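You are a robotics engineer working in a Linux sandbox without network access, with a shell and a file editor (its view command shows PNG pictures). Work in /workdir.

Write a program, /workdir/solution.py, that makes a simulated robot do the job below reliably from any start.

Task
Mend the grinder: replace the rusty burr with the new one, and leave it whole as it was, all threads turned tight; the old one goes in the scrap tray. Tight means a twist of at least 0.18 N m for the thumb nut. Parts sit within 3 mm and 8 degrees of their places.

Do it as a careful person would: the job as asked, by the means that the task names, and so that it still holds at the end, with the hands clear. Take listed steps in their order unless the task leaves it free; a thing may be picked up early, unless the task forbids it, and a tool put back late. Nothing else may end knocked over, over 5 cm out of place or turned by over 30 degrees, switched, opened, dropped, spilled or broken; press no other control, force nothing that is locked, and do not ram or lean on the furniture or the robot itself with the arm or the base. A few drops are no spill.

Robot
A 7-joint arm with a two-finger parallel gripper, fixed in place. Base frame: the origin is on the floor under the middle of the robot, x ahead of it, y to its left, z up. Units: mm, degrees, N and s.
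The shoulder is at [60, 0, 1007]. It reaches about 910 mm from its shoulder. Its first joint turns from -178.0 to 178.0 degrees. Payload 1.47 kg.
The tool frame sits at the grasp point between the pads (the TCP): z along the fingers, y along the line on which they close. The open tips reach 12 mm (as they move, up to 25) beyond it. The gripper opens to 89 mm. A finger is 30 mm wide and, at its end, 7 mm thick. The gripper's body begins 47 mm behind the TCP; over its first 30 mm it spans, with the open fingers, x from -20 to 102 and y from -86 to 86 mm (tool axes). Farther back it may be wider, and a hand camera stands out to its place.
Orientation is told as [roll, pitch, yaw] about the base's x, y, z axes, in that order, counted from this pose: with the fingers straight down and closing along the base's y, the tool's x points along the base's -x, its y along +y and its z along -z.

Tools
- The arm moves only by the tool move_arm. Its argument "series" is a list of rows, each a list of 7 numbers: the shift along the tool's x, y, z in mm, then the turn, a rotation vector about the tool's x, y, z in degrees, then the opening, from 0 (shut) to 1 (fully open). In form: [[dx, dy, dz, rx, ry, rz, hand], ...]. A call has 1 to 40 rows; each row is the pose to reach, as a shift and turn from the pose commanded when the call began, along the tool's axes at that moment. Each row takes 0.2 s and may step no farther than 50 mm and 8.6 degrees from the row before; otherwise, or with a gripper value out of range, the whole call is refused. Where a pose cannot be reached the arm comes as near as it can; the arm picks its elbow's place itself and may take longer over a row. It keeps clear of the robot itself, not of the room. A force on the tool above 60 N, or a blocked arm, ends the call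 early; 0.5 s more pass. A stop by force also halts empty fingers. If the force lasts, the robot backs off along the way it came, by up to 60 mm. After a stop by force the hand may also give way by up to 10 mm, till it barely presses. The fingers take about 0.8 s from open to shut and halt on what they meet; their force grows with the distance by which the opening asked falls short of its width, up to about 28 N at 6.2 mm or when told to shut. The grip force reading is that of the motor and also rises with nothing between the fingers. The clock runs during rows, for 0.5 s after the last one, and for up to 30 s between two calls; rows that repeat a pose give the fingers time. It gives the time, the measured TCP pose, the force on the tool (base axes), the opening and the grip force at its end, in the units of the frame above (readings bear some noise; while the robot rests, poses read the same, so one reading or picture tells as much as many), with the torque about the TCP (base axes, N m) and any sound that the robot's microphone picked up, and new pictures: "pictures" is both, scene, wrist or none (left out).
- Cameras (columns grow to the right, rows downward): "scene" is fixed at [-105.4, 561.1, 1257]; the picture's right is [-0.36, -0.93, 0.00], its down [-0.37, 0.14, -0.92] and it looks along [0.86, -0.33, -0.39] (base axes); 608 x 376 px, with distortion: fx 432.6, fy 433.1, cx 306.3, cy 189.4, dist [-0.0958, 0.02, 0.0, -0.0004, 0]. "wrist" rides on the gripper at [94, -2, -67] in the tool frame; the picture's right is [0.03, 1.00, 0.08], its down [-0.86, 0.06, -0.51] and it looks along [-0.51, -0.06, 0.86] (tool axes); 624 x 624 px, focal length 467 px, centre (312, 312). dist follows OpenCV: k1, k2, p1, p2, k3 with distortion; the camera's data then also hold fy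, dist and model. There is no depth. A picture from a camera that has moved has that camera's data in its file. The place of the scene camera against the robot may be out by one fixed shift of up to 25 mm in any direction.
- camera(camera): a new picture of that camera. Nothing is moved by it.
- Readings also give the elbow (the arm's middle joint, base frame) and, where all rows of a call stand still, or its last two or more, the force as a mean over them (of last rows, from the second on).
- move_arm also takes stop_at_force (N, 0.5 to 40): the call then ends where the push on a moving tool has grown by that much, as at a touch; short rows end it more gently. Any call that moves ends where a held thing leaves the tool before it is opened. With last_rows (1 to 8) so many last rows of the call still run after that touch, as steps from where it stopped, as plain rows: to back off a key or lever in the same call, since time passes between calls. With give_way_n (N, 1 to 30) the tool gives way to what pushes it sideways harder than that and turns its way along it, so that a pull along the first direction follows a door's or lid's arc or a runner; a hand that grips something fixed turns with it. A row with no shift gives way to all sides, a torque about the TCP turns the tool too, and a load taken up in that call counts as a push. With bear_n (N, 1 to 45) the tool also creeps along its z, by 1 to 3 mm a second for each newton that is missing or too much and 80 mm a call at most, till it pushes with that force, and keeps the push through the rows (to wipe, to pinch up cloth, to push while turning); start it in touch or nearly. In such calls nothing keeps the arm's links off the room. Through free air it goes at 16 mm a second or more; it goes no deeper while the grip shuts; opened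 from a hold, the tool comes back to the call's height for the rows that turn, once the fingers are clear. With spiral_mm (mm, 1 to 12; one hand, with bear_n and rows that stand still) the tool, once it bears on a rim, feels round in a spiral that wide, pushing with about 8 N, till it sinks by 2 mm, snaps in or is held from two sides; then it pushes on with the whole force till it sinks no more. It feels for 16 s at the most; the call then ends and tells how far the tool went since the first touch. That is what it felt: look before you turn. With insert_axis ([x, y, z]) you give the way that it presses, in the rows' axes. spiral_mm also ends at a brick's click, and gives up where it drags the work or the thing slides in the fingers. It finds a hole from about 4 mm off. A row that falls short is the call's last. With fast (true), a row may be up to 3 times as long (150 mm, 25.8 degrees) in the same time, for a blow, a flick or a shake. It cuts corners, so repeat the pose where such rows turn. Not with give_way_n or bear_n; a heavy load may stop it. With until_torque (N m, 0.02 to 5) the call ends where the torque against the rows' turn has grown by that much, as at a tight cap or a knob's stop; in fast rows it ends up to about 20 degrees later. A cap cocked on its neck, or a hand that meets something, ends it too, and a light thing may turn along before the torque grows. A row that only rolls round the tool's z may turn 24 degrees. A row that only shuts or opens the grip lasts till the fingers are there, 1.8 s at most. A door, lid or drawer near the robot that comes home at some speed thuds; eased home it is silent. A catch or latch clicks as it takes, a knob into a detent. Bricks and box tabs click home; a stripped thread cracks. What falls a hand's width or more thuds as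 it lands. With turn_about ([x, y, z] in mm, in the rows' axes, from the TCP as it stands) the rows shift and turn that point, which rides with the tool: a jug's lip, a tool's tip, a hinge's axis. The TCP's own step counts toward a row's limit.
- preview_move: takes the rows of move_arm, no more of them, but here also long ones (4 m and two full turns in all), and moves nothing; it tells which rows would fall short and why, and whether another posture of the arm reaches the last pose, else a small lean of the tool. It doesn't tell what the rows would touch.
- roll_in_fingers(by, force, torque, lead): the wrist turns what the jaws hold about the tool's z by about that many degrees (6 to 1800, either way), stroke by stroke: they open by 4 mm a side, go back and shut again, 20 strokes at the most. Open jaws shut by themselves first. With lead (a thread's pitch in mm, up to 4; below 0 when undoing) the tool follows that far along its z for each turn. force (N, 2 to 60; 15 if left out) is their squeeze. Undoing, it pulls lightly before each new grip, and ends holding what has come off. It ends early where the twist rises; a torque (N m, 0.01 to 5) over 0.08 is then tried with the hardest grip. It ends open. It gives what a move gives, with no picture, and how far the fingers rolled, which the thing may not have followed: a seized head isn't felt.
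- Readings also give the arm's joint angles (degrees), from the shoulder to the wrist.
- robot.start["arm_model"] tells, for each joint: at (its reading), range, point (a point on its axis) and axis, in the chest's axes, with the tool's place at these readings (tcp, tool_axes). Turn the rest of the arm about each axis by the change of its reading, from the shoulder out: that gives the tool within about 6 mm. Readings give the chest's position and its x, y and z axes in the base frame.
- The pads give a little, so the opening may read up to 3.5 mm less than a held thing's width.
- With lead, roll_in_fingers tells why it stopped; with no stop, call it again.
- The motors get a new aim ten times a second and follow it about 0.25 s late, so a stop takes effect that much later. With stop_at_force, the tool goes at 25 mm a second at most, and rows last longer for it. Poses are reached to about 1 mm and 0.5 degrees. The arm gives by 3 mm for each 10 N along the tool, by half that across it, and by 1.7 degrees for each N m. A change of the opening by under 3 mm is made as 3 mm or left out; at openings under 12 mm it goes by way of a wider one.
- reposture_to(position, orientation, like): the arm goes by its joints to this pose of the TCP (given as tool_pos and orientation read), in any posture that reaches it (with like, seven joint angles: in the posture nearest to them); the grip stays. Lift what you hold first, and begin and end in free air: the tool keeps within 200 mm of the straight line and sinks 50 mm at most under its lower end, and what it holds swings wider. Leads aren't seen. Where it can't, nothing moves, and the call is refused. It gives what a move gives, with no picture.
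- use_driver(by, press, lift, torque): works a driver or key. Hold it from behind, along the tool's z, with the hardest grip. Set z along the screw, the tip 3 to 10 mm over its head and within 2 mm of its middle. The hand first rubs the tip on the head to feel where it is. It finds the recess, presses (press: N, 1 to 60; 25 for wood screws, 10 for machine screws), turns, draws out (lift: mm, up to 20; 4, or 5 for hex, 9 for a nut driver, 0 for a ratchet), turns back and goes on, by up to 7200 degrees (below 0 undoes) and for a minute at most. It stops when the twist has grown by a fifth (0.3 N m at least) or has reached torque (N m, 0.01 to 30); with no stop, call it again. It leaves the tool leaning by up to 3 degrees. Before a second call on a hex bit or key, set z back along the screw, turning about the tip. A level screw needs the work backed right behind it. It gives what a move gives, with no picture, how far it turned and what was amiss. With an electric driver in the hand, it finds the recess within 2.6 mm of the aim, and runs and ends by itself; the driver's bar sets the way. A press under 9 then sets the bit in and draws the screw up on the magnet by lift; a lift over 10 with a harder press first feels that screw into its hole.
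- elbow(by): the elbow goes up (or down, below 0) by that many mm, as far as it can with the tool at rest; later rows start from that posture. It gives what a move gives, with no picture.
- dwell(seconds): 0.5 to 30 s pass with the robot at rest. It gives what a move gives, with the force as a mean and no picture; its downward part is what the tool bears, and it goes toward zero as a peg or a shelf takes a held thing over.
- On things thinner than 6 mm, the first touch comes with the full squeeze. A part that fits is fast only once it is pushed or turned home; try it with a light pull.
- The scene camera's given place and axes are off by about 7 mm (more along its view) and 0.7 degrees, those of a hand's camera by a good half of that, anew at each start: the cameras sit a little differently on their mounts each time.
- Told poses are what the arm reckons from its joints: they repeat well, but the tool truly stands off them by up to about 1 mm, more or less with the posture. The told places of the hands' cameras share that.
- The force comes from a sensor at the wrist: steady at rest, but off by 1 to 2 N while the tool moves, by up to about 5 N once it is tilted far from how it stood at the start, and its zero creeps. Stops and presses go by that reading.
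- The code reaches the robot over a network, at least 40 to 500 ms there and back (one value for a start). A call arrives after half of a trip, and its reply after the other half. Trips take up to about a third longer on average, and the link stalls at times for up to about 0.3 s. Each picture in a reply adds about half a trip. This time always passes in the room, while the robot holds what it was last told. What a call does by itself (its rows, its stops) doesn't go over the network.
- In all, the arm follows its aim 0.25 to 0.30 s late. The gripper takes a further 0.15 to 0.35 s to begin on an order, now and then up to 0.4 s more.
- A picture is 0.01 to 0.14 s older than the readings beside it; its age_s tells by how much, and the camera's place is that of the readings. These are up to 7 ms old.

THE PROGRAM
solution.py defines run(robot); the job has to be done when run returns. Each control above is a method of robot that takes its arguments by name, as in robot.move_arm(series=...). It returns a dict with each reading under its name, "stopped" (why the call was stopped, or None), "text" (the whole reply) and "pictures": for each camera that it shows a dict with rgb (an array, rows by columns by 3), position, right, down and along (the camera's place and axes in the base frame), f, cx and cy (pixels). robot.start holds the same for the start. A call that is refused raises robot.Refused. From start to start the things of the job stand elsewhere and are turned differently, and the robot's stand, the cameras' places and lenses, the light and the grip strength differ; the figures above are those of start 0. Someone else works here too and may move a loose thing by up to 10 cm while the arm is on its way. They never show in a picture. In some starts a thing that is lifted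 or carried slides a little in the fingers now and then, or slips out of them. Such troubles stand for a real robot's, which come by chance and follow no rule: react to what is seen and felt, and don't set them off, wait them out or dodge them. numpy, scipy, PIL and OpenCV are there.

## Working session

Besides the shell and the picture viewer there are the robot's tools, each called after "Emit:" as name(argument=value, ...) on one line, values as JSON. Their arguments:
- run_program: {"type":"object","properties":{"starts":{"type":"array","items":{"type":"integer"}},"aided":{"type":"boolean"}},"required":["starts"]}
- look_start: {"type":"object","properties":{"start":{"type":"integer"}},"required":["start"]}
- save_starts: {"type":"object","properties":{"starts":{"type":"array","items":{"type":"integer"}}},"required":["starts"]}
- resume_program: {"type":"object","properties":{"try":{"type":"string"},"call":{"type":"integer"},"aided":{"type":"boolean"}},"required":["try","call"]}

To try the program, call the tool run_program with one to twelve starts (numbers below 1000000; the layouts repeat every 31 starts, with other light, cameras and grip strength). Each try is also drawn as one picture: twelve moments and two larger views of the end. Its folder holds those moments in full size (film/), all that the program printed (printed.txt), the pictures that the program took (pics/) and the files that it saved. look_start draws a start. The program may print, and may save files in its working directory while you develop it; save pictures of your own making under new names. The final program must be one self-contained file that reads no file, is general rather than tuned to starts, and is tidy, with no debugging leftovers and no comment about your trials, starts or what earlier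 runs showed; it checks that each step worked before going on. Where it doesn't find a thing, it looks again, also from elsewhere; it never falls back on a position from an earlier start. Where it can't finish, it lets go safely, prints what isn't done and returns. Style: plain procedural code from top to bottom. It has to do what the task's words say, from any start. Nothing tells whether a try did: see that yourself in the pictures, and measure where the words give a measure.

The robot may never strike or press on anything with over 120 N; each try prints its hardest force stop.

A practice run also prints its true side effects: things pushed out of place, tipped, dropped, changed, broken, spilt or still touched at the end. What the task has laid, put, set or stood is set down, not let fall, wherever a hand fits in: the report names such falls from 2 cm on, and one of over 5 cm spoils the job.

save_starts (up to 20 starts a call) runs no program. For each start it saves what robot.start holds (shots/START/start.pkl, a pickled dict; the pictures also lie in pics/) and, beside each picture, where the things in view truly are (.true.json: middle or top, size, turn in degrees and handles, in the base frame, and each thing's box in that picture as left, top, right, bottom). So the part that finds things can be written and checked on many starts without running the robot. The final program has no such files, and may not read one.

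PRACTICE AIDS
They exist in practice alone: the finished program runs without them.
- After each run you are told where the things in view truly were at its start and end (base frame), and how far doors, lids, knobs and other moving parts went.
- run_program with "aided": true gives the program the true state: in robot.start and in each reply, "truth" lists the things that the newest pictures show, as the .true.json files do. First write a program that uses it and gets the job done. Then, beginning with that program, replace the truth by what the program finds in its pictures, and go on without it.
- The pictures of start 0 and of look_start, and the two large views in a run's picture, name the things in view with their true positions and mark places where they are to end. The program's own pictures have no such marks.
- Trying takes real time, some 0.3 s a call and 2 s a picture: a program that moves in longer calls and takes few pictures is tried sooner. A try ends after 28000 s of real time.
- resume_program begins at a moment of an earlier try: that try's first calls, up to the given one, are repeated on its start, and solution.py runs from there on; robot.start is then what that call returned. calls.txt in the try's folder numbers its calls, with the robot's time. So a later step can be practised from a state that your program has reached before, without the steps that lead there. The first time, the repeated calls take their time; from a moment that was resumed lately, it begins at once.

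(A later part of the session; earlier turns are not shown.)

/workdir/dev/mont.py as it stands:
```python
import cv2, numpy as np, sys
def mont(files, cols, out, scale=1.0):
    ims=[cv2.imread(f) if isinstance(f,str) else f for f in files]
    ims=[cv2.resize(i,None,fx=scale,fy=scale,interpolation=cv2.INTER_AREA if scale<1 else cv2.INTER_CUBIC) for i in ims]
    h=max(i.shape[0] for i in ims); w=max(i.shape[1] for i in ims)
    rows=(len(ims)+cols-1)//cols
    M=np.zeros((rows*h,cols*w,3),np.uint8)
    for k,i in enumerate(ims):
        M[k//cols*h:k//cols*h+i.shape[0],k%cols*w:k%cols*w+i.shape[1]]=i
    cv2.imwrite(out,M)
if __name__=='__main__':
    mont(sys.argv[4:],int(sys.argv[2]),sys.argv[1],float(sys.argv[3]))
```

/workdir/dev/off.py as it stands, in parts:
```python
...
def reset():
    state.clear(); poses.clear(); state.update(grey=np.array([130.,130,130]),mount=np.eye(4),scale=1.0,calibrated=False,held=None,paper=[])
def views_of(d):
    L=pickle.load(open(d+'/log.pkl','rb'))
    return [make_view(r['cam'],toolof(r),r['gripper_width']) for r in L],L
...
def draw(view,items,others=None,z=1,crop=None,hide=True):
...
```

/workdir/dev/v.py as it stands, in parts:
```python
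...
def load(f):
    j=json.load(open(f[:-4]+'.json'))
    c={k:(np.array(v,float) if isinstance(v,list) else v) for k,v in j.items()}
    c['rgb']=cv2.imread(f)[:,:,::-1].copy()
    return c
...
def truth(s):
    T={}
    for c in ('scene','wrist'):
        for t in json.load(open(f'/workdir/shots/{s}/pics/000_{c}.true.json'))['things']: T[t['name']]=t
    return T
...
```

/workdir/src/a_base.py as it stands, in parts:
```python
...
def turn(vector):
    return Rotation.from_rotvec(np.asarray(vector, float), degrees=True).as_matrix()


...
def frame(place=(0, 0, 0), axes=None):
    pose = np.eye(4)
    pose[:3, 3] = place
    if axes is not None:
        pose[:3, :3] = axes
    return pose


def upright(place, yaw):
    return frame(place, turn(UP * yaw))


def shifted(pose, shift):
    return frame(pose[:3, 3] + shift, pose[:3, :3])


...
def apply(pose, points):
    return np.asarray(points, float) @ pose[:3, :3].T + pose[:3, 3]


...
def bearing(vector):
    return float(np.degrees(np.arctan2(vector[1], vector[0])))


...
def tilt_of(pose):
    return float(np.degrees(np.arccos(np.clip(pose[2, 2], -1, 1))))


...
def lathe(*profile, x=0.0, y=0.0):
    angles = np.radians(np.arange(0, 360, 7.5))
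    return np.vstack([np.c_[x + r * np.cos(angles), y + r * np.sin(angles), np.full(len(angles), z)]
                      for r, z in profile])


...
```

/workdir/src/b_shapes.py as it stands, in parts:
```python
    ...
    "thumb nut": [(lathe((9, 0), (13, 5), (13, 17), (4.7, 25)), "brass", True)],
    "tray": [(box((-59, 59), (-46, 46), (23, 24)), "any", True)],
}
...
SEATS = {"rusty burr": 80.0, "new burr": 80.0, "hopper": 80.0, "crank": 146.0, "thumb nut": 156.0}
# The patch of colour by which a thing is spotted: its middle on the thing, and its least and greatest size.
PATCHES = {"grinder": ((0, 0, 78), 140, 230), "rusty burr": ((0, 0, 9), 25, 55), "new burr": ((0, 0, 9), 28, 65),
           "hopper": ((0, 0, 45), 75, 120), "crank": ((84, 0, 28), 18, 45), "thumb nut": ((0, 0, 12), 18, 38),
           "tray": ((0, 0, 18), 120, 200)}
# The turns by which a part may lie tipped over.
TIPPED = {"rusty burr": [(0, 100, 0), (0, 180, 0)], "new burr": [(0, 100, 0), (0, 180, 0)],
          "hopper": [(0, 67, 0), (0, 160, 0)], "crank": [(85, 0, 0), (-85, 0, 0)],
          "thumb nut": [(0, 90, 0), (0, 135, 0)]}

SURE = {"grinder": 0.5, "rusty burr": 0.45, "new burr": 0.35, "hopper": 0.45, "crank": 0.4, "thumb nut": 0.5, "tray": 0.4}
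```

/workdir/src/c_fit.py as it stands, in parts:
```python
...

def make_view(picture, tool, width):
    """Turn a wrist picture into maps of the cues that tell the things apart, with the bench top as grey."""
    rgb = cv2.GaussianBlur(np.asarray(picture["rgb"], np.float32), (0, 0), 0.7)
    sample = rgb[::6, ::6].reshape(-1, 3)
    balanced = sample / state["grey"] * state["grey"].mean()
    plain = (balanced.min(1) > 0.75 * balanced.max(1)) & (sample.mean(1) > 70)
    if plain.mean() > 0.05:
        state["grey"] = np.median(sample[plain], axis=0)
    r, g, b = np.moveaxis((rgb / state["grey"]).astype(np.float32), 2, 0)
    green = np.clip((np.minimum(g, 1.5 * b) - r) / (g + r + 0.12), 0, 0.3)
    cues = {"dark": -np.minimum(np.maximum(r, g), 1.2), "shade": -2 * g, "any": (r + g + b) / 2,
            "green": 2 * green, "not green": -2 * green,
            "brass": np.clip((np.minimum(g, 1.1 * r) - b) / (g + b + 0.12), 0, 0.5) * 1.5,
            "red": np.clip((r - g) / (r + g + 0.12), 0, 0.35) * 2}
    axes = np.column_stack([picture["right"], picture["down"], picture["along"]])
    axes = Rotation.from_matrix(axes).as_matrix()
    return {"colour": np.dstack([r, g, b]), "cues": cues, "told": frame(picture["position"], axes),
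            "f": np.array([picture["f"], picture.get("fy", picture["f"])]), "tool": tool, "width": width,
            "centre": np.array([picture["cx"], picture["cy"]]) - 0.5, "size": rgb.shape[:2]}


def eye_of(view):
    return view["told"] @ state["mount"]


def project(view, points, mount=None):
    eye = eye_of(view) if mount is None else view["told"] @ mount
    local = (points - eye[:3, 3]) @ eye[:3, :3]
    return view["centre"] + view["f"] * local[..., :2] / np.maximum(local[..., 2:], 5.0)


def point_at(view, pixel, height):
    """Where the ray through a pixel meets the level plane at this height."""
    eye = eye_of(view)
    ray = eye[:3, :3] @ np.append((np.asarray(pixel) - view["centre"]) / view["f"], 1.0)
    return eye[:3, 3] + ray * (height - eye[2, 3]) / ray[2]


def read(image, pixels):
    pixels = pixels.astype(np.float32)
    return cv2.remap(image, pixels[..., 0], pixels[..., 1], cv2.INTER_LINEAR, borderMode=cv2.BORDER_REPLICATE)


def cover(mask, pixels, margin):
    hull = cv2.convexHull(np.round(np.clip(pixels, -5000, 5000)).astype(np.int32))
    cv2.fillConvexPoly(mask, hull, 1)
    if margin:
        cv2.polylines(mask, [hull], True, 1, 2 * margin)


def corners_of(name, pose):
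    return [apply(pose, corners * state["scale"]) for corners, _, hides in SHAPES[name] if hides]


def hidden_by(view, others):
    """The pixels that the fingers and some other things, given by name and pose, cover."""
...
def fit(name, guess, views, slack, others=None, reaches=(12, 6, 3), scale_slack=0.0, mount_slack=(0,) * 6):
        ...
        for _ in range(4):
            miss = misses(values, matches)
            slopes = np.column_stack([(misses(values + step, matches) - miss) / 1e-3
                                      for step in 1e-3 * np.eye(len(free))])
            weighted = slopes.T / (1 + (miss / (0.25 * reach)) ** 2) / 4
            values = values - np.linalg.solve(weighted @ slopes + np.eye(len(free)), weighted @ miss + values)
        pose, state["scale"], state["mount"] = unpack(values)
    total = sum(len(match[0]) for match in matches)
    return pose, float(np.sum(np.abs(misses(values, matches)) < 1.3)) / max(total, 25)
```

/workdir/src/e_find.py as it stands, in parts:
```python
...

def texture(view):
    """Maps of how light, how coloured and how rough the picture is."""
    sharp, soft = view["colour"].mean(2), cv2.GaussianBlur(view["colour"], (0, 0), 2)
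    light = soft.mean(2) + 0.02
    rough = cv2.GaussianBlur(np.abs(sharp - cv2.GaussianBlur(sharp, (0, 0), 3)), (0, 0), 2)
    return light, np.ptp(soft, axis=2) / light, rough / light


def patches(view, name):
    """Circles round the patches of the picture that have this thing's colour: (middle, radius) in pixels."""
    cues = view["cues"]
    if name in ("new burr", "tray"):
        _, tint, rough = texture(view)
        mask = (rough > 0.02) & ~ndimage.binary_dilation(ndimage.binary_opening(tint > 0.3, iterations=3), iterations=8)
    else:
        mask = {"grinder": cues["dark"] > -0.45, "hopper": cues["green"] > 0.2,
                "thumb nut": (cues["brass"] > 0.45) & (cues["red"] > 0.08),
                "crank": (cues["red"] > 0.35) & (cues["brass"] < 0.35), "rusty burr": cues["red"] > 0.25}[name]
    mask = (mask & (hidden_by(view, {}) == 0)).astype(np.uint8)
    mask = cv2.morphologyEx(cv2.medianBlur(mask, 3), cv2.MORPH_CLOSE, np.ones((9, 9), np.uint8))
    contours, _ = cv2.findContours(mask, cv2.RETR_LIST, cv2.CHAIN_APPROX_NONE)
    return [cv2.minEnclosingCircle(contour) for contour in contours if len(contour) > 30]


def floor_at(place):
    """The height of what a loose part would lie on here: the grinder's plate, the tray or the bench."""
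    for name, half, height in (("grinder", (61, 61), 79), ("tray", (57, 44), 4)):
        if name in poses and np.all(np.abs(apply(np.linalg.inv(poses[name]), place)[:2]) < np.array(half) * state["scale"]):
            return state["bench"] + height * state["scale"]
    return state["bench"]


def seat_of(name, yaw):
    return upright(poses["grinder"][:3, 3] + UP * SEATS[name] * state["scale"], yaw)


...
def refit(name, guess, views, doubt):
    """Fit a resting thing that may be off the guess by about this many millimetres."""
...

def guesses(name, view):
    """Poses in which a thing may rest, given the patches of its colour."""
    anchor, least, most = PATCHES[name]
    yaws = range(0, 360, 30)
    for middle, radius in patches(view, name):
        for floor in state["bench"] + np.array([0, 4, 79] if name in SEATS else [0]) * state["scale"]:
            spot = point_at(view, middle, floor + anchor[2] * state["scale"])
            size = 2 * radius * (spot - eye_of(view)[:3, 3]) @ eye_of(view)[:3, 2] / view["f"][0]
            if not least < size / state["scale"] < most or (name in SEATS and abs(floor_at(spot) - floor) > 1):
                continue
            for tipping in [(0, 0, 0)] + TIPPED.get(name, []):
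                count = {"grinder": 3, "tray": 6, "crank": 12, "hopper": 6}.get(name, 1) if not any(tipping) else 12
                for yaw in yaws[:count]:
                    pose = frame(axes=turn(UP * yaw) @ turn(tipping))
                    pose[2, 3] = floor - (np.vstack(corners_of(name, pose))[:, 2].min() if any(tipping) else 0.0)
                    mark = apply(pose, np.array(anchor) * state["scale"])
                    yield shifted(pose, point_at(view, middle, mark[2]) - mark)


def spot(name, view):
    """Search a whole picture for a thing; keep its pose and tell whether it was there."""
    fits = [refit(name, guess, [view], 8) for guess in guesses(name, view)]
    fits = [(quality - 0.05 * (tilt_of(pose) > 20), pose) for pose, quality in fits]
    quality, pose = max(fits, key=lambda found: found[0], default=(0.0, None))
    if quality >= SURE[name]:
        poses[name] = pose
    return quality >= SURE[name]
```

View /tmp/m.png

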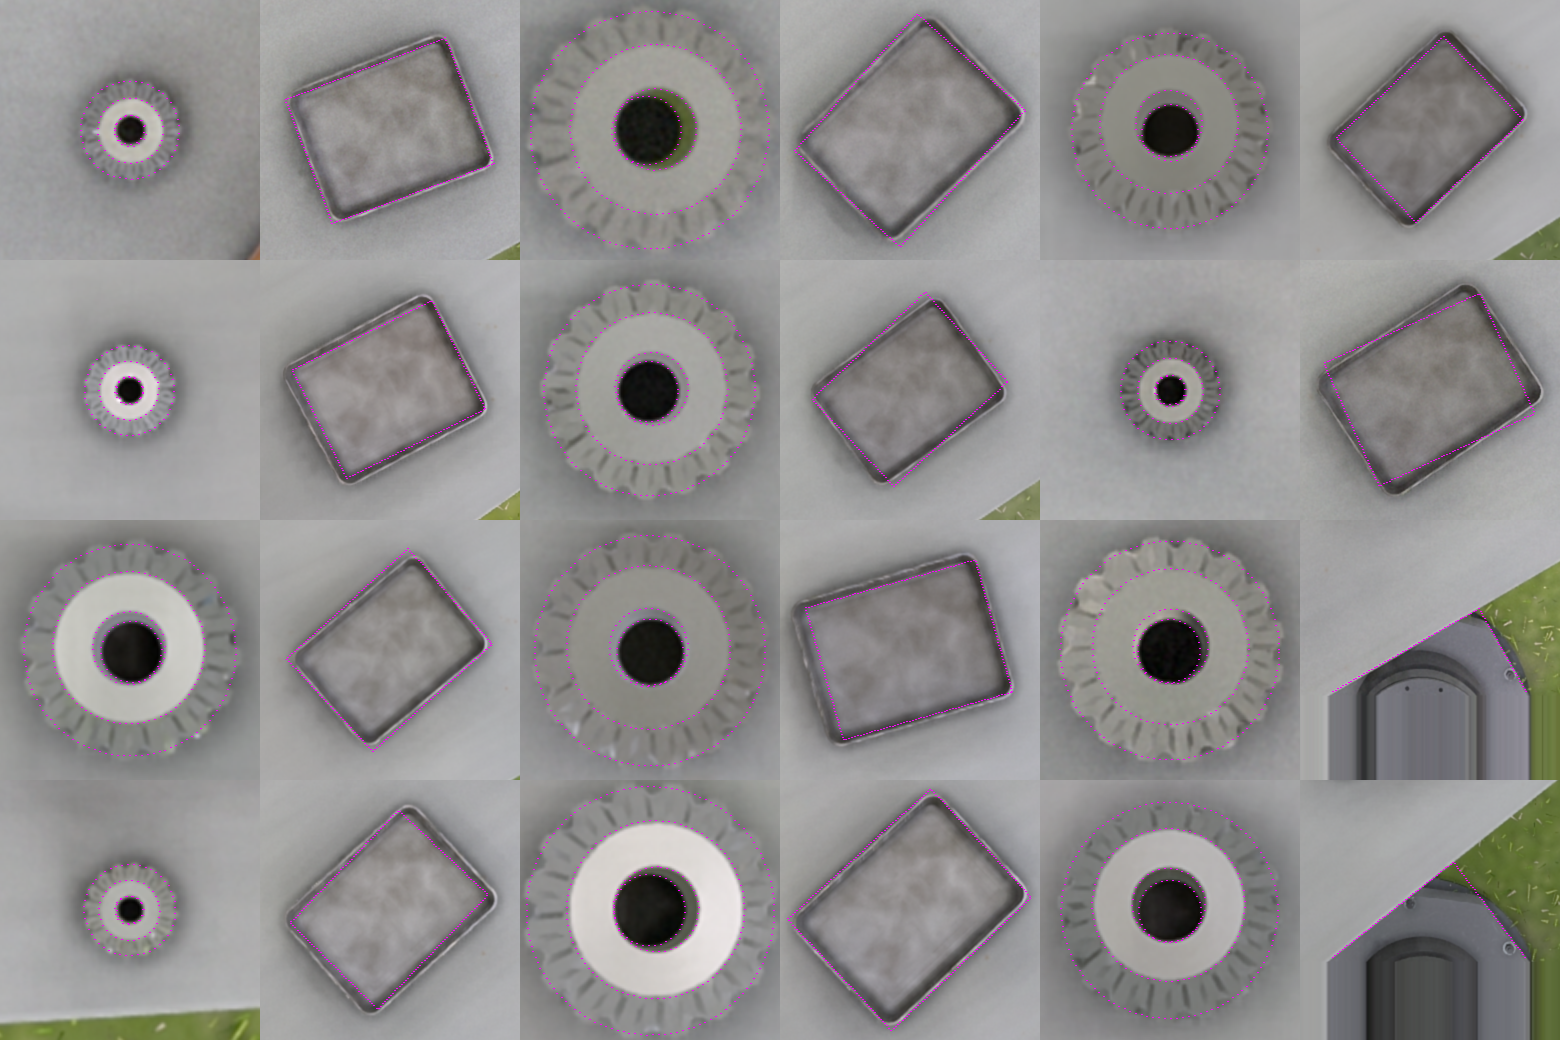

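```bash
cd /workdir && python3 - <<'E'
p='src/e_find.py'; s=open(p).read()
a=s.index('def texture'); b=s.index('def floor_at')
s=s[:a]+'''def patches(view, name):
    """The outlines, in pixels, of the patches of a picture that have this thing's colour."""
    cues = view["cues"]
    brass = (cues["brass"] > 0.45) & (cues["red"] > 0.08) & (cues["red"] < 0.9 * cues["brass"])
    mask = {"new burr": view["steel"], "tray": view["steel"], "thumb nut": brass, "grinder": brass,
            "hopper": cues["green"] > 0.2, "rusty burr": cues["red"] > 0.25,
            "crank": (cues["red"] > 0.35) & (cues["brass"] < 0.35)}[name]
    mask = cv2.medianBlur((mask & (hidden_by(view, {}) == 0)).astype(np.uint8), 3)
    mask = cv2.morphologyEx(mask, cv2.MORPH_CLOSE, np.ones((7, 7), np.uint8))
    contours, _ = cv2.findContours(mask, cv2.RETR_LIST, cv2.CHAIN_APPROX_NONE)
    return [contour[:, 0].astype(np.float32) for contour in contours if cv2.contourArea(contour, True) < -10]


def bare_round(view, contour):
    """The share of bare bench in a ring round a patch."""
    inner, outer = np.zeros((2, *view["size"]), np.uint8)
    cover(inner, contour, 5)
    cover(outer, contour, 12)
    return float(np.mean(view["bare"][outer > inner]))


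'''+s[b:]
a=s.index('def guesses')
s=s[:a]+'''def guesses(name, view):
    """Poses in which a thing may rest, given the patches of its colour."""
    anchor, least, most = (np.array(value) * state["scale"] for value in PATCHES[name])
    for contour in patches(view, name):
        for floor in state["bench"] + np.array([0, 4, 79] if name in SEATS else [0]) * state["scale"]:
            middle, radius = cv2.minEnclosingCircle(point_at(view, contour, floor + anchor[2])[:, :2].astype(np.float32))
            middle = np.array([*middle, floor + anchor[2]])
            if not least < 2 * radius < most:
                continue
            if name in SEATS and (floor_at(middle) != floor or floor == state["bench"] and bare_round(view, contour) < 0.4):
                continue
            for tipping in [(0, 0, 0)] + TIPPED.get(name, []):
                for yaw in range(0, 360, 30 if any(tipping) else YAW_STEPS.get(name, 360)):
                    pose = frame(axes=turn(UP * yaw) @ turn(tipping))
                    pose[2, 3] = floor - np.vstack(corners_of(name, pose))[:, 2].min()
                    mark = apply(pose, anchor)
                    yield shifted(pose, point_at(view, project(view, middle), mark[2]) - mark)


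def spot_tray(view):
    for contour in patches(view, "tray"):
        rim = point_at(view, contour, state["bench"] + 18)[:, :2].astype(np.float32)
        middle, sides, yaw = cv2.minAreaRect(rim)
        whole = contour.min() > 2 and np.all(contour.max(0) < np.array(view["size"][::-1]) - 3)
        if whole and 85 < min(sides) < 130 and 110 < max(sides) < 160 and bare_round(view, contour) > 0.55:
            poses["tray"] = upright((*middle, state["bench"]), yaw + 90 * (sides[1] > sides[0]))
            return True
    return False


def spot(name, view):
    """Search a whole picture for a thing; keep its pose and tell whether it was there."""
    if name == "tray":
        return spot_tray(view)
    fits = [refit(name, guess, [view], 7) for guess in guesses(name, view)]
    pose, quality = max(fits, key=lambda found: found[1] - 0.1 * (tilt_of(found[0]) > 20), default=(None, 0.0))
    if quality >= SURE[name]:
        poses[name] = pose
    return quality >= SURE[name]


'''
open(p,'w').write(s)
p='src/b_shapes.py'; s=open(p).read()
a=s.index('PATCHES = '); b=s.index('# The turns by')
s=s[:a]+'''PATCHES = {"grinder": ((51, 51, 80), 4, 13), "rusty burr": ((0, 0, 9), 25, 55), "new burr": ((0, 0, 9), 28, 62),
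           "hopper": ((0, 0, 45), 75, 120), "crank": ((84, 0, 28), 18, 45), "thumb nut": ((0, 0, 12), 18, 38)}
YAW_STEPS = {"grinder": 15, "crank": 15, "hopper": 40}
'''+s[b:]
s=s.replace('(box((-59, 59), (-46, 46), (23, 24)), "any", True)','(box((-61, 61), (-48, 48), (0, 24)), None, True)').replace(', "tray": 0.4}','}')
open(p,'w').write(s)
p='src/c_fit.py'; s=open(p).read()
a=s.index('def make_view'); b=s.index('def eye_of')
s=s[:a]+'''def surfaces(colour):
    """Masks of the bare bench, of paper, and of the rough grey of steel."""
    sharp, soft = colour.mean(2), cv2.GaussianBlur(colour, (0, 0), 2)
    light = soft.mean(2) + 0.02
    tint = np.ptp(soft, axis=2) / light
    rough = cv2.GaussianBlur(np.abs(sharp - cv2.GaussianBlur(sharp, (0, 0), 3)), (0, 0), 2) / light
    grey = (tint < 0.2) & (light > 0.5)
    smooth = rough < 0.011 + 1.3 * np.median(np.append(rough[grey], 0.005))
    labels, _ = ndimage.label(ndimage.binary_opening(grey & smooth, iterations=3))
    bare = labels == 1 + np.argmax(np.bincount(labels.ravel(), minlength=2)[1:])
    other = ndimage.binary_dilation(ndimage.binary_opening(tint > 0.3, iterations=4), iterations=8)
    return {"bare": bare, "paper": (labels > 0) & ~bare & (light > 1.1), "steel": ~smooth & ~other}


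def make_view(picture, tool, width):
    """Turn a wrist picture into maps of the cues that tell the things apart, with the bench top as grey."""
    rgb = cv2.GaussianBlur(np.asarray(picture["rgb"], np.float32), (0, 0), 0.7)
    sample = rgb[::6, ::6].reshape(-1, 3)
    balanced = sample / state["grey"]
    plain = (balanced.min(1) > 0.75 * balanced.max(1)) & (balanced.mean(1) > 0.55)
    if plain.mean() > 0.05:
        state["grey"] = np.median(sample[plain], axis=0)
    colour = (rgb / state["grey"]).astype(np.float32)
    r, g, b = np.moveaxis(colour, 2, 0)
    green = np.clip((np.minimum(g, 1.5 * b) - r) / (g + r + 0.12), 0, 0.3)
    cues = {"dark": -np.minimum(np.maximum(r, g), 1.2), "shade": -2 * g, "any": (r + g + b) / 2,
            "green": 2 * green, "not green": -2 * green,
            "brass": np.clip((np.minimum(g, 1.1 * r) - b) / (g + b + 0.12), 0, 0.5) * 1.5,
            "red": np.clip((r - g) / (r + g + 0.12), 0, 0.35) * 2}
    axes = Rotation.from_matrix(np.column_stack([picture["right"], picture["down"], picture["along"]])).as_matrix()
    return {"colour": colour, "cues": cues, **surfaces(colour), "told": frame(picture["position"], axes),
            "f": np.array([picture["f"], picture.get("fy", picture["f"])]), "tool": tool, "width": width,
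            "centre": np.array([picture["cx"], picture["cy"]]) - 0.5, "size": rgb.shape[:2]}


'''+s[b:]
a=s.index('def point_at'); b=s.index('def read')
s=s[:a]+'''def point_at(view, pixels, height):
    """Where the rays through pixels meet the level plane at this height."""
    eye = eye_of(view)
    rays = ((np.asarray(pixels) - view["centre"]) / view["f"]) @ eye[:3, :2].T + eye[:3, 2]
    return eye[:3, 3] + rays * (height - eye[2, 3]) / rays[..., 2:]


'''+s[b:]
s=s.replace("max(total, 25)","max(total, 35)")
open(p,'w').write(s)
E
cat > dev/t2.py <<'E'
exec(open('/workdir/dev/off.py').read())
ST=[0,1,2,3,4,5,6,9,13,15,22,27]
CAL=pickle.load(open('dev/cal.pkl','rb'))
ims=[]
for s in ST:
    reset(); V,L=views_of(f'runs/013_start{s}'); T=pickle.load(open(f'runs/013_start{s}/truth.pkl','rb'))
    g,state['scale'],state['mount']=CAL[s]; state['calibrated']=True; state['bench']=g[2,3]
    poses['grinder']=g; yaw=bearing(g[:3,0])
    for n in ('hopper','crank','thumb nut'): poses[n]=seat_of(n,yaw)
    for n,tn in (('new burr','new burr'),('tray','scrap tray'),('grinder','thumb nut')):
        out=''; t0=time.time()
        for vi in [1,2,3,4]+list(range(9,len(V))):
            px=project(V[vi],np.array(T[tn]['centre'])); vis=np.all((px>20)&(px<604))
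            if n=='tray': F=[(poses.pop('tray'),1)] if spot_tray(V[vi]) else []
            else: F=[refit(n,q,[V[vi]],7) for q in guesses(n,V[vi])]
            if F:
                p,q=max(F,key=lambda f:f[1]-0.1*(tilt_of(f[0])>20)); e=p[:2,3]-T[tn]['centre'][:2]
                out+=f' {vi}:{q:.2f}'+(f'({e[0]:.0f},{e[1]:.0f})' if np.linalg.norm(e)<20 else 'X')+('T' if tilt_of(p)>20 else '')
            elif vis: out+=f' {vi}:MISS'
        print(s,n,round(time.time()-t0,1),out)
E
python3 dev/t2.py
```

```text
0 new burr 1.8  2:0.67(-1,-1) 3:0.73(2,2) 4:0.69(-0,-1) 9:0.86(1,-0) 10:0.23X
0 tray 0.0  1:1.00(-7,5) 10:1.00(-2,1)
0 grinder 2.2  1:0.87(-3,-0) 2:0.78(0,-0) 4:0.88(1,-1) 9:0.94(2,-1) 10:0.73X
1 new burr 3.4  1:0.75(0,0) 2:0.64(1,-0) 3:0.71(1,0) 4:0.73(0,0) 9:0.77XT 10:0.63(-0,0) 11:0.66XT
1 tray 0.0  1:1.00(-2,1) 11:1.00(1,1)
1 grinder 1.7  1:0.85(0,1) 2:0.26X 4:0.88(1,0) 9:0.87(1,-1)
2 new burr 1.9  1:0.48XT 2:0.69(-1,3) 3:0.38XT 4:MISS 9:0.78(-2,1) 10:0.57(-1,1)
2 tray 0.0  1:MISS 2:MISS 4:MISS 11:1.00(0,2)
2 grinder 0.3  2:0.19(3,-18) 4:MISS 11:0.83(-0,5)
3 new burr 2.3  1:0.75(-8,-3)T 2:0.72(0,-0) 3:0.79(1,-0) 4:0.70(-1,-0) 9:0.94(-0,0) 10:0.30X
3 tray 0.0  1:1.00(-4,3) 4:MISS 10:1.00(-1,2)
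3 grinder 1.8  1:0.88(1,1) 2:0.21(8,-7) 4:0.87(0,0) 9:0.90(1,-1) 10:0.93(-1,2)
4 new burr 2.6  1:0.90XT 2:0.67(8,-4)T 3:0.76(2,0) 4:0.77(-0,-1) 9:0.76(1,-0)T 10:0.55(0,-0) 11:0.24XT
4 tray 0.0  1:1.00(-5,2) 11:1.00(-1,-0)
4 grinder 1.0  1:0.18(-3,-1) 2:0.26X 3:0.20X 4:0.12X 9:0.96(3,-2)
5 new burr 1.8  1:0.34XT 2:0.74(4,6)T 3:0.67(-6,-1)T 4:0.74(-1,1) 9:0.72(-0,1)
5 tray 0.0  1:1.00(-4,4) 2:1.00(-6,6) 10:1.00(0,1)
5 grinder 2.1  2:0.93(-1,2) 3:0.93(-0,1) 4:0.92(-1,1) 9:0.92(0,1)
6 new burr 2.4  1:0.33XT 2:0.66(1,-1) 3:0.66(2,1) 4:0.81(0,-1) 9:0.71(1,0) 10:0.69(0,1)
6 tray 0.0  1:1.00(-5,1) 2:1.00(-2,2) 4:MISS 11:1.00(0,-1)
6 grinder 2.3  2:0.26X 3:0.70(-11,-15) 4:0.87(-0,1) 9:0.92(3,2) 11:0.76(-4,1)
9 new burr 2.2  1:0.28X 2:0.77(1,-1) 3:0.75(-0,-1) 4:0.17X 9:0.62(1,-0) 10:0.55(0,-0)
9 tray 0.0  1:1.00(-4,3) 11:1.00(-2,1)
9 grinder 2.6  1:0.87(-0,1) 2:0.87(-0,-0) 3:0.44X 4:0.86(0,-0) 11:0.60X
13 new burr 2.9  1:0.23XT 2:0.73XT 3:0.69(-0,-0) 4:0.26XT 9:0.77(-0,0) 10:0.49(-0,0) 11:0.17XT
13 tray 0.0  1:1.00(-1,1) 2:1.00(-4,6) 11:1.00(-1,2)
13 grinder 1.6  2:0.89(0,1) 3:0.92(1,0) 4:0.90(0,-0)
15 new burr 2.2  1:0.22X 2:0.70(-0,0) 3:0.81XT 4:0.60(0,-0) 9:0.92(0,1) 10:0.17XT
15 tray 0.0  1:1.00(-6,3) 10:1.00(0,1)
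15 grinder 1.6  2:0.17X 3:0.31X 4:0.92(-0,1) 9:0.89(1,2)
22 new burr 2.4  1:MISS 2:0.58(0,0) 3:0.72(-0,1) 4:0.69(0,1) 9:0.80(-1,0) 10:0.62(-0,0) 11:0.14XT
22 tray 0.0  1:1.00(-3,0) 2:1.00(-3,6) 11:1.00(-1,-1)
22 grinder 2.7  2:0.89(-1,0) 3:0.89(0,1) 4:0.91(0,0) 9:0.91(-1,1)
27 new burr 2.7  1:0.74(-1,1) 2:0.75(1,1) 3:0.84(2,1) 9:0.78(0,1)T 10:0.66(0,1) 11:0.60(-1,1)
27 tray 0.0  1:1.00(-2,3) 2:MISS 9:MISS 11:1.00(-0,-0)
27 grinder 0.7  3:0.16X 4:0.88(-1,0)
```

```bash
cd /workdir && cat > dev/t3.py <<'E'
exec(open('/workdir/dev/off.py').read())
ST=[0,1,2,3,4,5,6,9,13,15,22,27]
CAL=pickle.load(open('dev/cal.pkl','rb'))
ims=[]
for s in ST:
    reset(); V,L=views_of(f'runs/013_start{s}'); T=pickle.load(open(f'runs/013_start{s}/truth.pkl','rb'))
    g,state['scale'],state['mount']=CAL[s]; state['calibrated']=True; state['bench']=g[2,3]; sc=state['scale']
    out=''
    for tag,vi,pts in (('nut',4,lathe((9,178),(2,181))),('screw',4,np.vstack([lathe((1.5,80),x=x,y=y) for x in (-51,51) for y in (-51,51)])),('knob',4,lathe((8,185),(3,188),x=84)),('rim',4,lathe((45.5,131))),('burr',5,lathe((15,95)))):
        px=project(V[vi],apply(g,pts*sc))[None]
        out+=f' | {tag} '+' '.join('%.2f'%np.median(read(V[vi]['cues'][k],px)) for k in (('green',) if tag=='rim' else ('brass','red')))
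    print(s,out, 'grass', ' '.join('%.2f'%np.median(V[1]['cues'][k][400:440,500:560]) for k in ('brass','red','green')))
    for ss,vi in ((1,9),(4,1),(13,2),(15,3),(2,2),(2,4)):
        if ss==s:
            im=draw(V[vi],{}); im[V[vi]['steel']]=(0,0,255); im[V[vi]['bare']]//=2
            for q in guesses('new burr',V[vi]): cv2.circle(im,tuple(project(V[vi],q[:3,3]).astype(int).tolist()),2,(255,255,0))
            ims.append(im)
mont(ims,3,'/tmp/m.png',0.7)
E
python3 dev/t3.py
```

```text
0  | nut 0.67 0.27 | screw 0.52 0.25 | knob 0.11 0.56 | rim 0.50 | burr 0.64 0.26 grass 0.42 0.00 0.00
1  | nut 0.52 0.30 | screw 0.47 0.25 | knob 0.04 0.51 | rim 0.45 | burr 0.50 0.28 grass 0.48 0.00 0.00
2  | nut 0.63 0.26 | screw 0.42 0.21 | knob 0.06 0.54 | rim 0.41 | burr 0.57 0.27 grass 0.07 0.00 0.00
3  | nut 0.49 0.32 | screw 0.46 0.28 | knob 0.07 0.51 | rim 0.46 | burr 0.47 0.29 grass 0.48 0.00 0.00
4  | nut 0.53 0.25 | screw 0.41 0.26 | knob 0.07 0.47 | rim 0.42 | burr 0.53 0.25 grass 0.31 0.00 0.00
5  | nut 0.72 0.30 | screw 0.52 0.24 | knob 0.05 0.56 | rim 0.50 | burr 0.70 0.30 grass 0.58 0.00 0.00
6  | nut 0.64 0.29 | screw 0.46 0.22 | knob 0.07 0.46 | rim 0.52 | burr 0.60 0.28 grass 0.48 0.00 0.00
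9  | nut 0.73 0.27 | screw 0.61 0.23 | knob 0.11 0.51 | rim 0.49 | burr 0.69 0.24 grass 0.38 0.00 0.00
13  | nut 0.66 0.24 | screw 0.58 0.24 | knob 0.13 0.53 | rim 0.50 | burr 0.63 0.22 grass 0.41 0.00 0.00
15  | nut 0.60 0.25 | screw 0.46 0.21 | knob 0.13 0.49 | rim 0.45 | burr 0.59 0.25 grass 0.50 0.00 0.00
22  | nut 0.63 0.22 | screw 0.55 0.22 | knob 0.12 0.49 | rim 0.49 | burr 0.61 0.22 grass 0.42 0.00 0.00
27  | nut 0.62 0.26 | screw 0.42 0.17 | knob 0.10 0.50 | rim 0.47 | burr 0.57 0.23 grass 0.40 0.00 0.00
```

View /tmp/m.png

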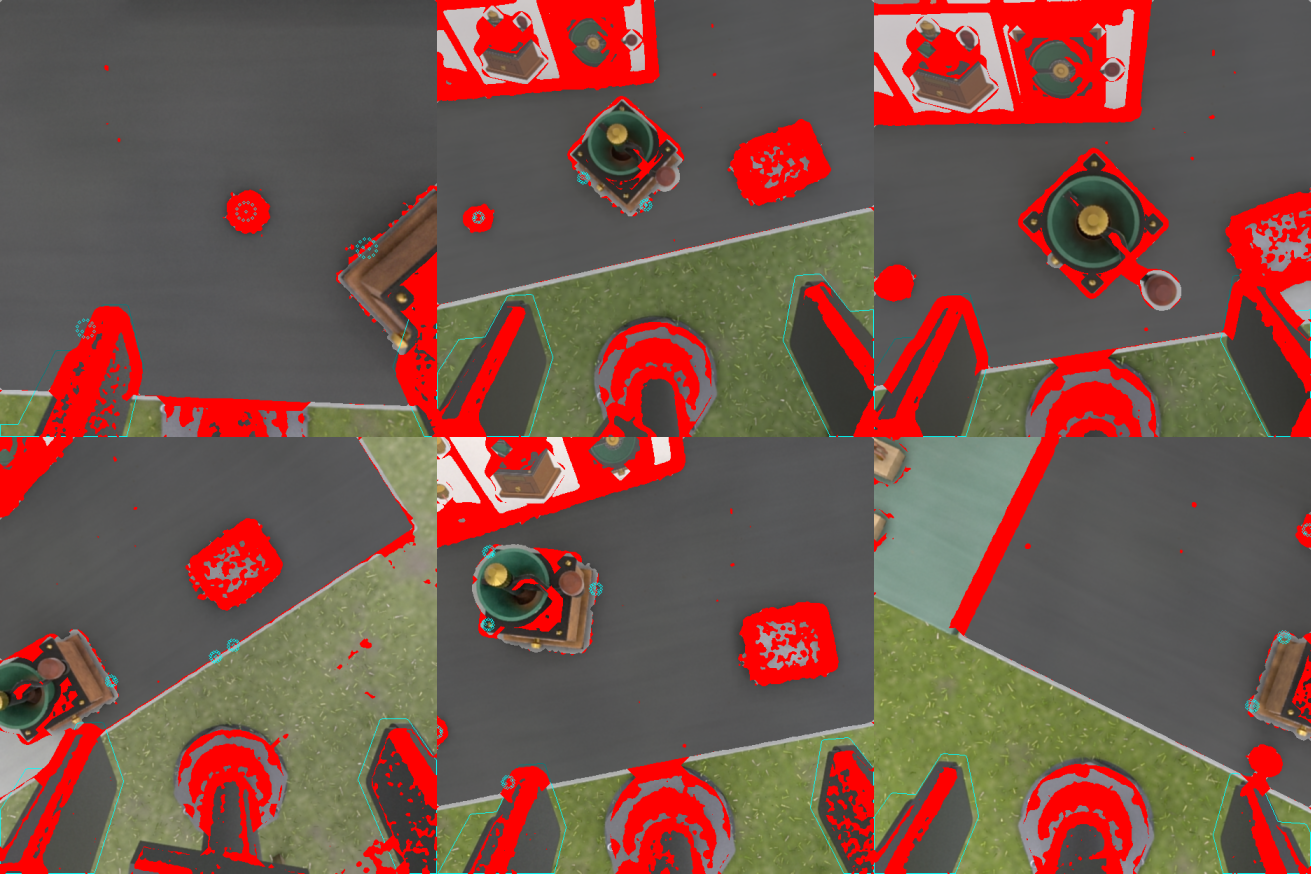

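```bash
cd /workdir && python3 - <<'E'
p='src/e_find.py'; s=open(p).read()
s=s.replace('(cues["brass"] > 0.45) & (cues["red"] > 0.08)','(cues["brass"] > 0.28) & (cues["red"] > 0.08)')
s=s.replace('''            middle, radius = cv2.minEnclosingCircle(point_at(view, contour, floor + anchor[2])[:, :2].astype(np.float32))
            middle = np.array([*middle, floor + anchor[2]])
            if not least < 2 * radius < most:
''','''            patch = point_at(view, contour, floor + anchor[2])[:, :2].astype(np.float32)
            middle, radius = cv2.minEnclosingCircle(patch)
            middle = np.array([*middle, floor + anchor[2]])
            if not least < 2 * radius < most or cv2.contourArea(patch) < 1.2 * radius ** 2:
''')
s=s.replace('85 < min(sides) < 130 and 110 < max(sides) < 160','80 < min(sides) < 135 and 108 < max(sides) < 168')
open(p,'w').write(s)
p='src/c_fit.py'; s=open(p).read()
s=s.replace('''    smooth = rough < 0.011 + 1.3 * np.median(np.append(rough[grey], 0.005))
    labels, _ = ndimage.label(ndimage.binary_opening(grey & smooth, iterations=3))''','''    rough -= 1.3 * np.median(np.append(rough[grey], 0.005))
    labels, _ = ndimage.label(ndimage.binary_opening(grey & (rough < 0.011), iterations=3))''').replace('"steel": ~smooth & ~other','"steel": (rough > 0.018) & ~other')
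open(p,'w').write(s)
E
python3 dev/t2.py | grep -E "X|MISS|T"
```

```text
0 grinder 2.7  1:0.87(-3,-0) 2:0.78(0,-0) 3:0.26X 4:0.88(1,-1) 9:0.94(2,-1) 10:0.76X
1 new burr 1.1  1:0.74(0,0) 2:0.69(0,-0) 3:0.72(1,0) 4:0.74(0,-0) 9:0.75(0,1)T 10:0.63(-0,0) 11:0.66XT
2 tray 0.0  1:1.00(-1,0) 2:1.00(-5,5) 4:MISS 11:1.00(1,3)
2 grinder 2.3  1:0.90(1,6) 2:0.89(0,3) 3:0.90(1,-0) 4:0.90(-1,2) 9:0.33X 11:0.83(-2,5)
3 new burr 0.9  1:0.73(-8,-3)T 2:0.75(0,-0) 3:0.79(1,-0) 4:0.72(-1,-0) 9:0.94(-0,0)
4 new burr 0.9  2:0.61(1,-2) 3:0.75(2,0) 4:0.77(-0,-1) 9:0.75(1,-0)T 10:0.61(0,-0)
5 new burr 0.6  2:0.66(-0,1) 3:0.65(5,6)T 4:0.76(-1,1) 9:0.73(-0,1)
5 grinder 2.2  1:0.49X 2:0.93(-1,2) 3:0.94(-0,1) 4:0.92(-1,1) 9:0.92(0,1)
6 tray 0.0  1:1.00(-2,-0) 2:1.00(0,3) 4:MISS 11:1.00(2,-0)
6 grinder 2.9  1:0.85(-2,3) 2:0.88(1,1) 3:0.94(3,-1) 4:0.87(-0,1) 9:0.92(3,2) 11:0.80X
9 grinder 2.4  1:0.88(-0,1) 2:0.87(-0,-0) 3:0.37X 4:0.86(0,-0) 11:0.64X
13 new burr 0.7  3:0.73(-0,-0) 4:MISS 9:0.79(-0,0) 10:0.49(-0,0)
15 new burr 0.5  1:MISS 2:0.54(0,1) 3:MISS 4:0.58(0,-0) 9:0.95(0,0)
22 new burr 0.8  1:MISS 2:0.55(0,0) 3:0.73(-0,1) 4:0.69(0,1) 9:0.80(-1,0) 10:0.64(-0,0)
22 grinder 2.2  1:0.40X 2:0.88(-1,0) 3:0.89(0,1) 4:0.91(0,0) 9:0.91(-1,1)
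27 new burr 1.1  1:0.74(-1,1) 2:0.78(1,1) 3:0.84(2,1) 9:0.76(0,1)T 10:0.68(0,1) 11:0.64(-1,1)
27 tray 0.0  1:1.00(-2,0) 2:1.00(0,2) 9:MISS 11:1.00(1,1)
```

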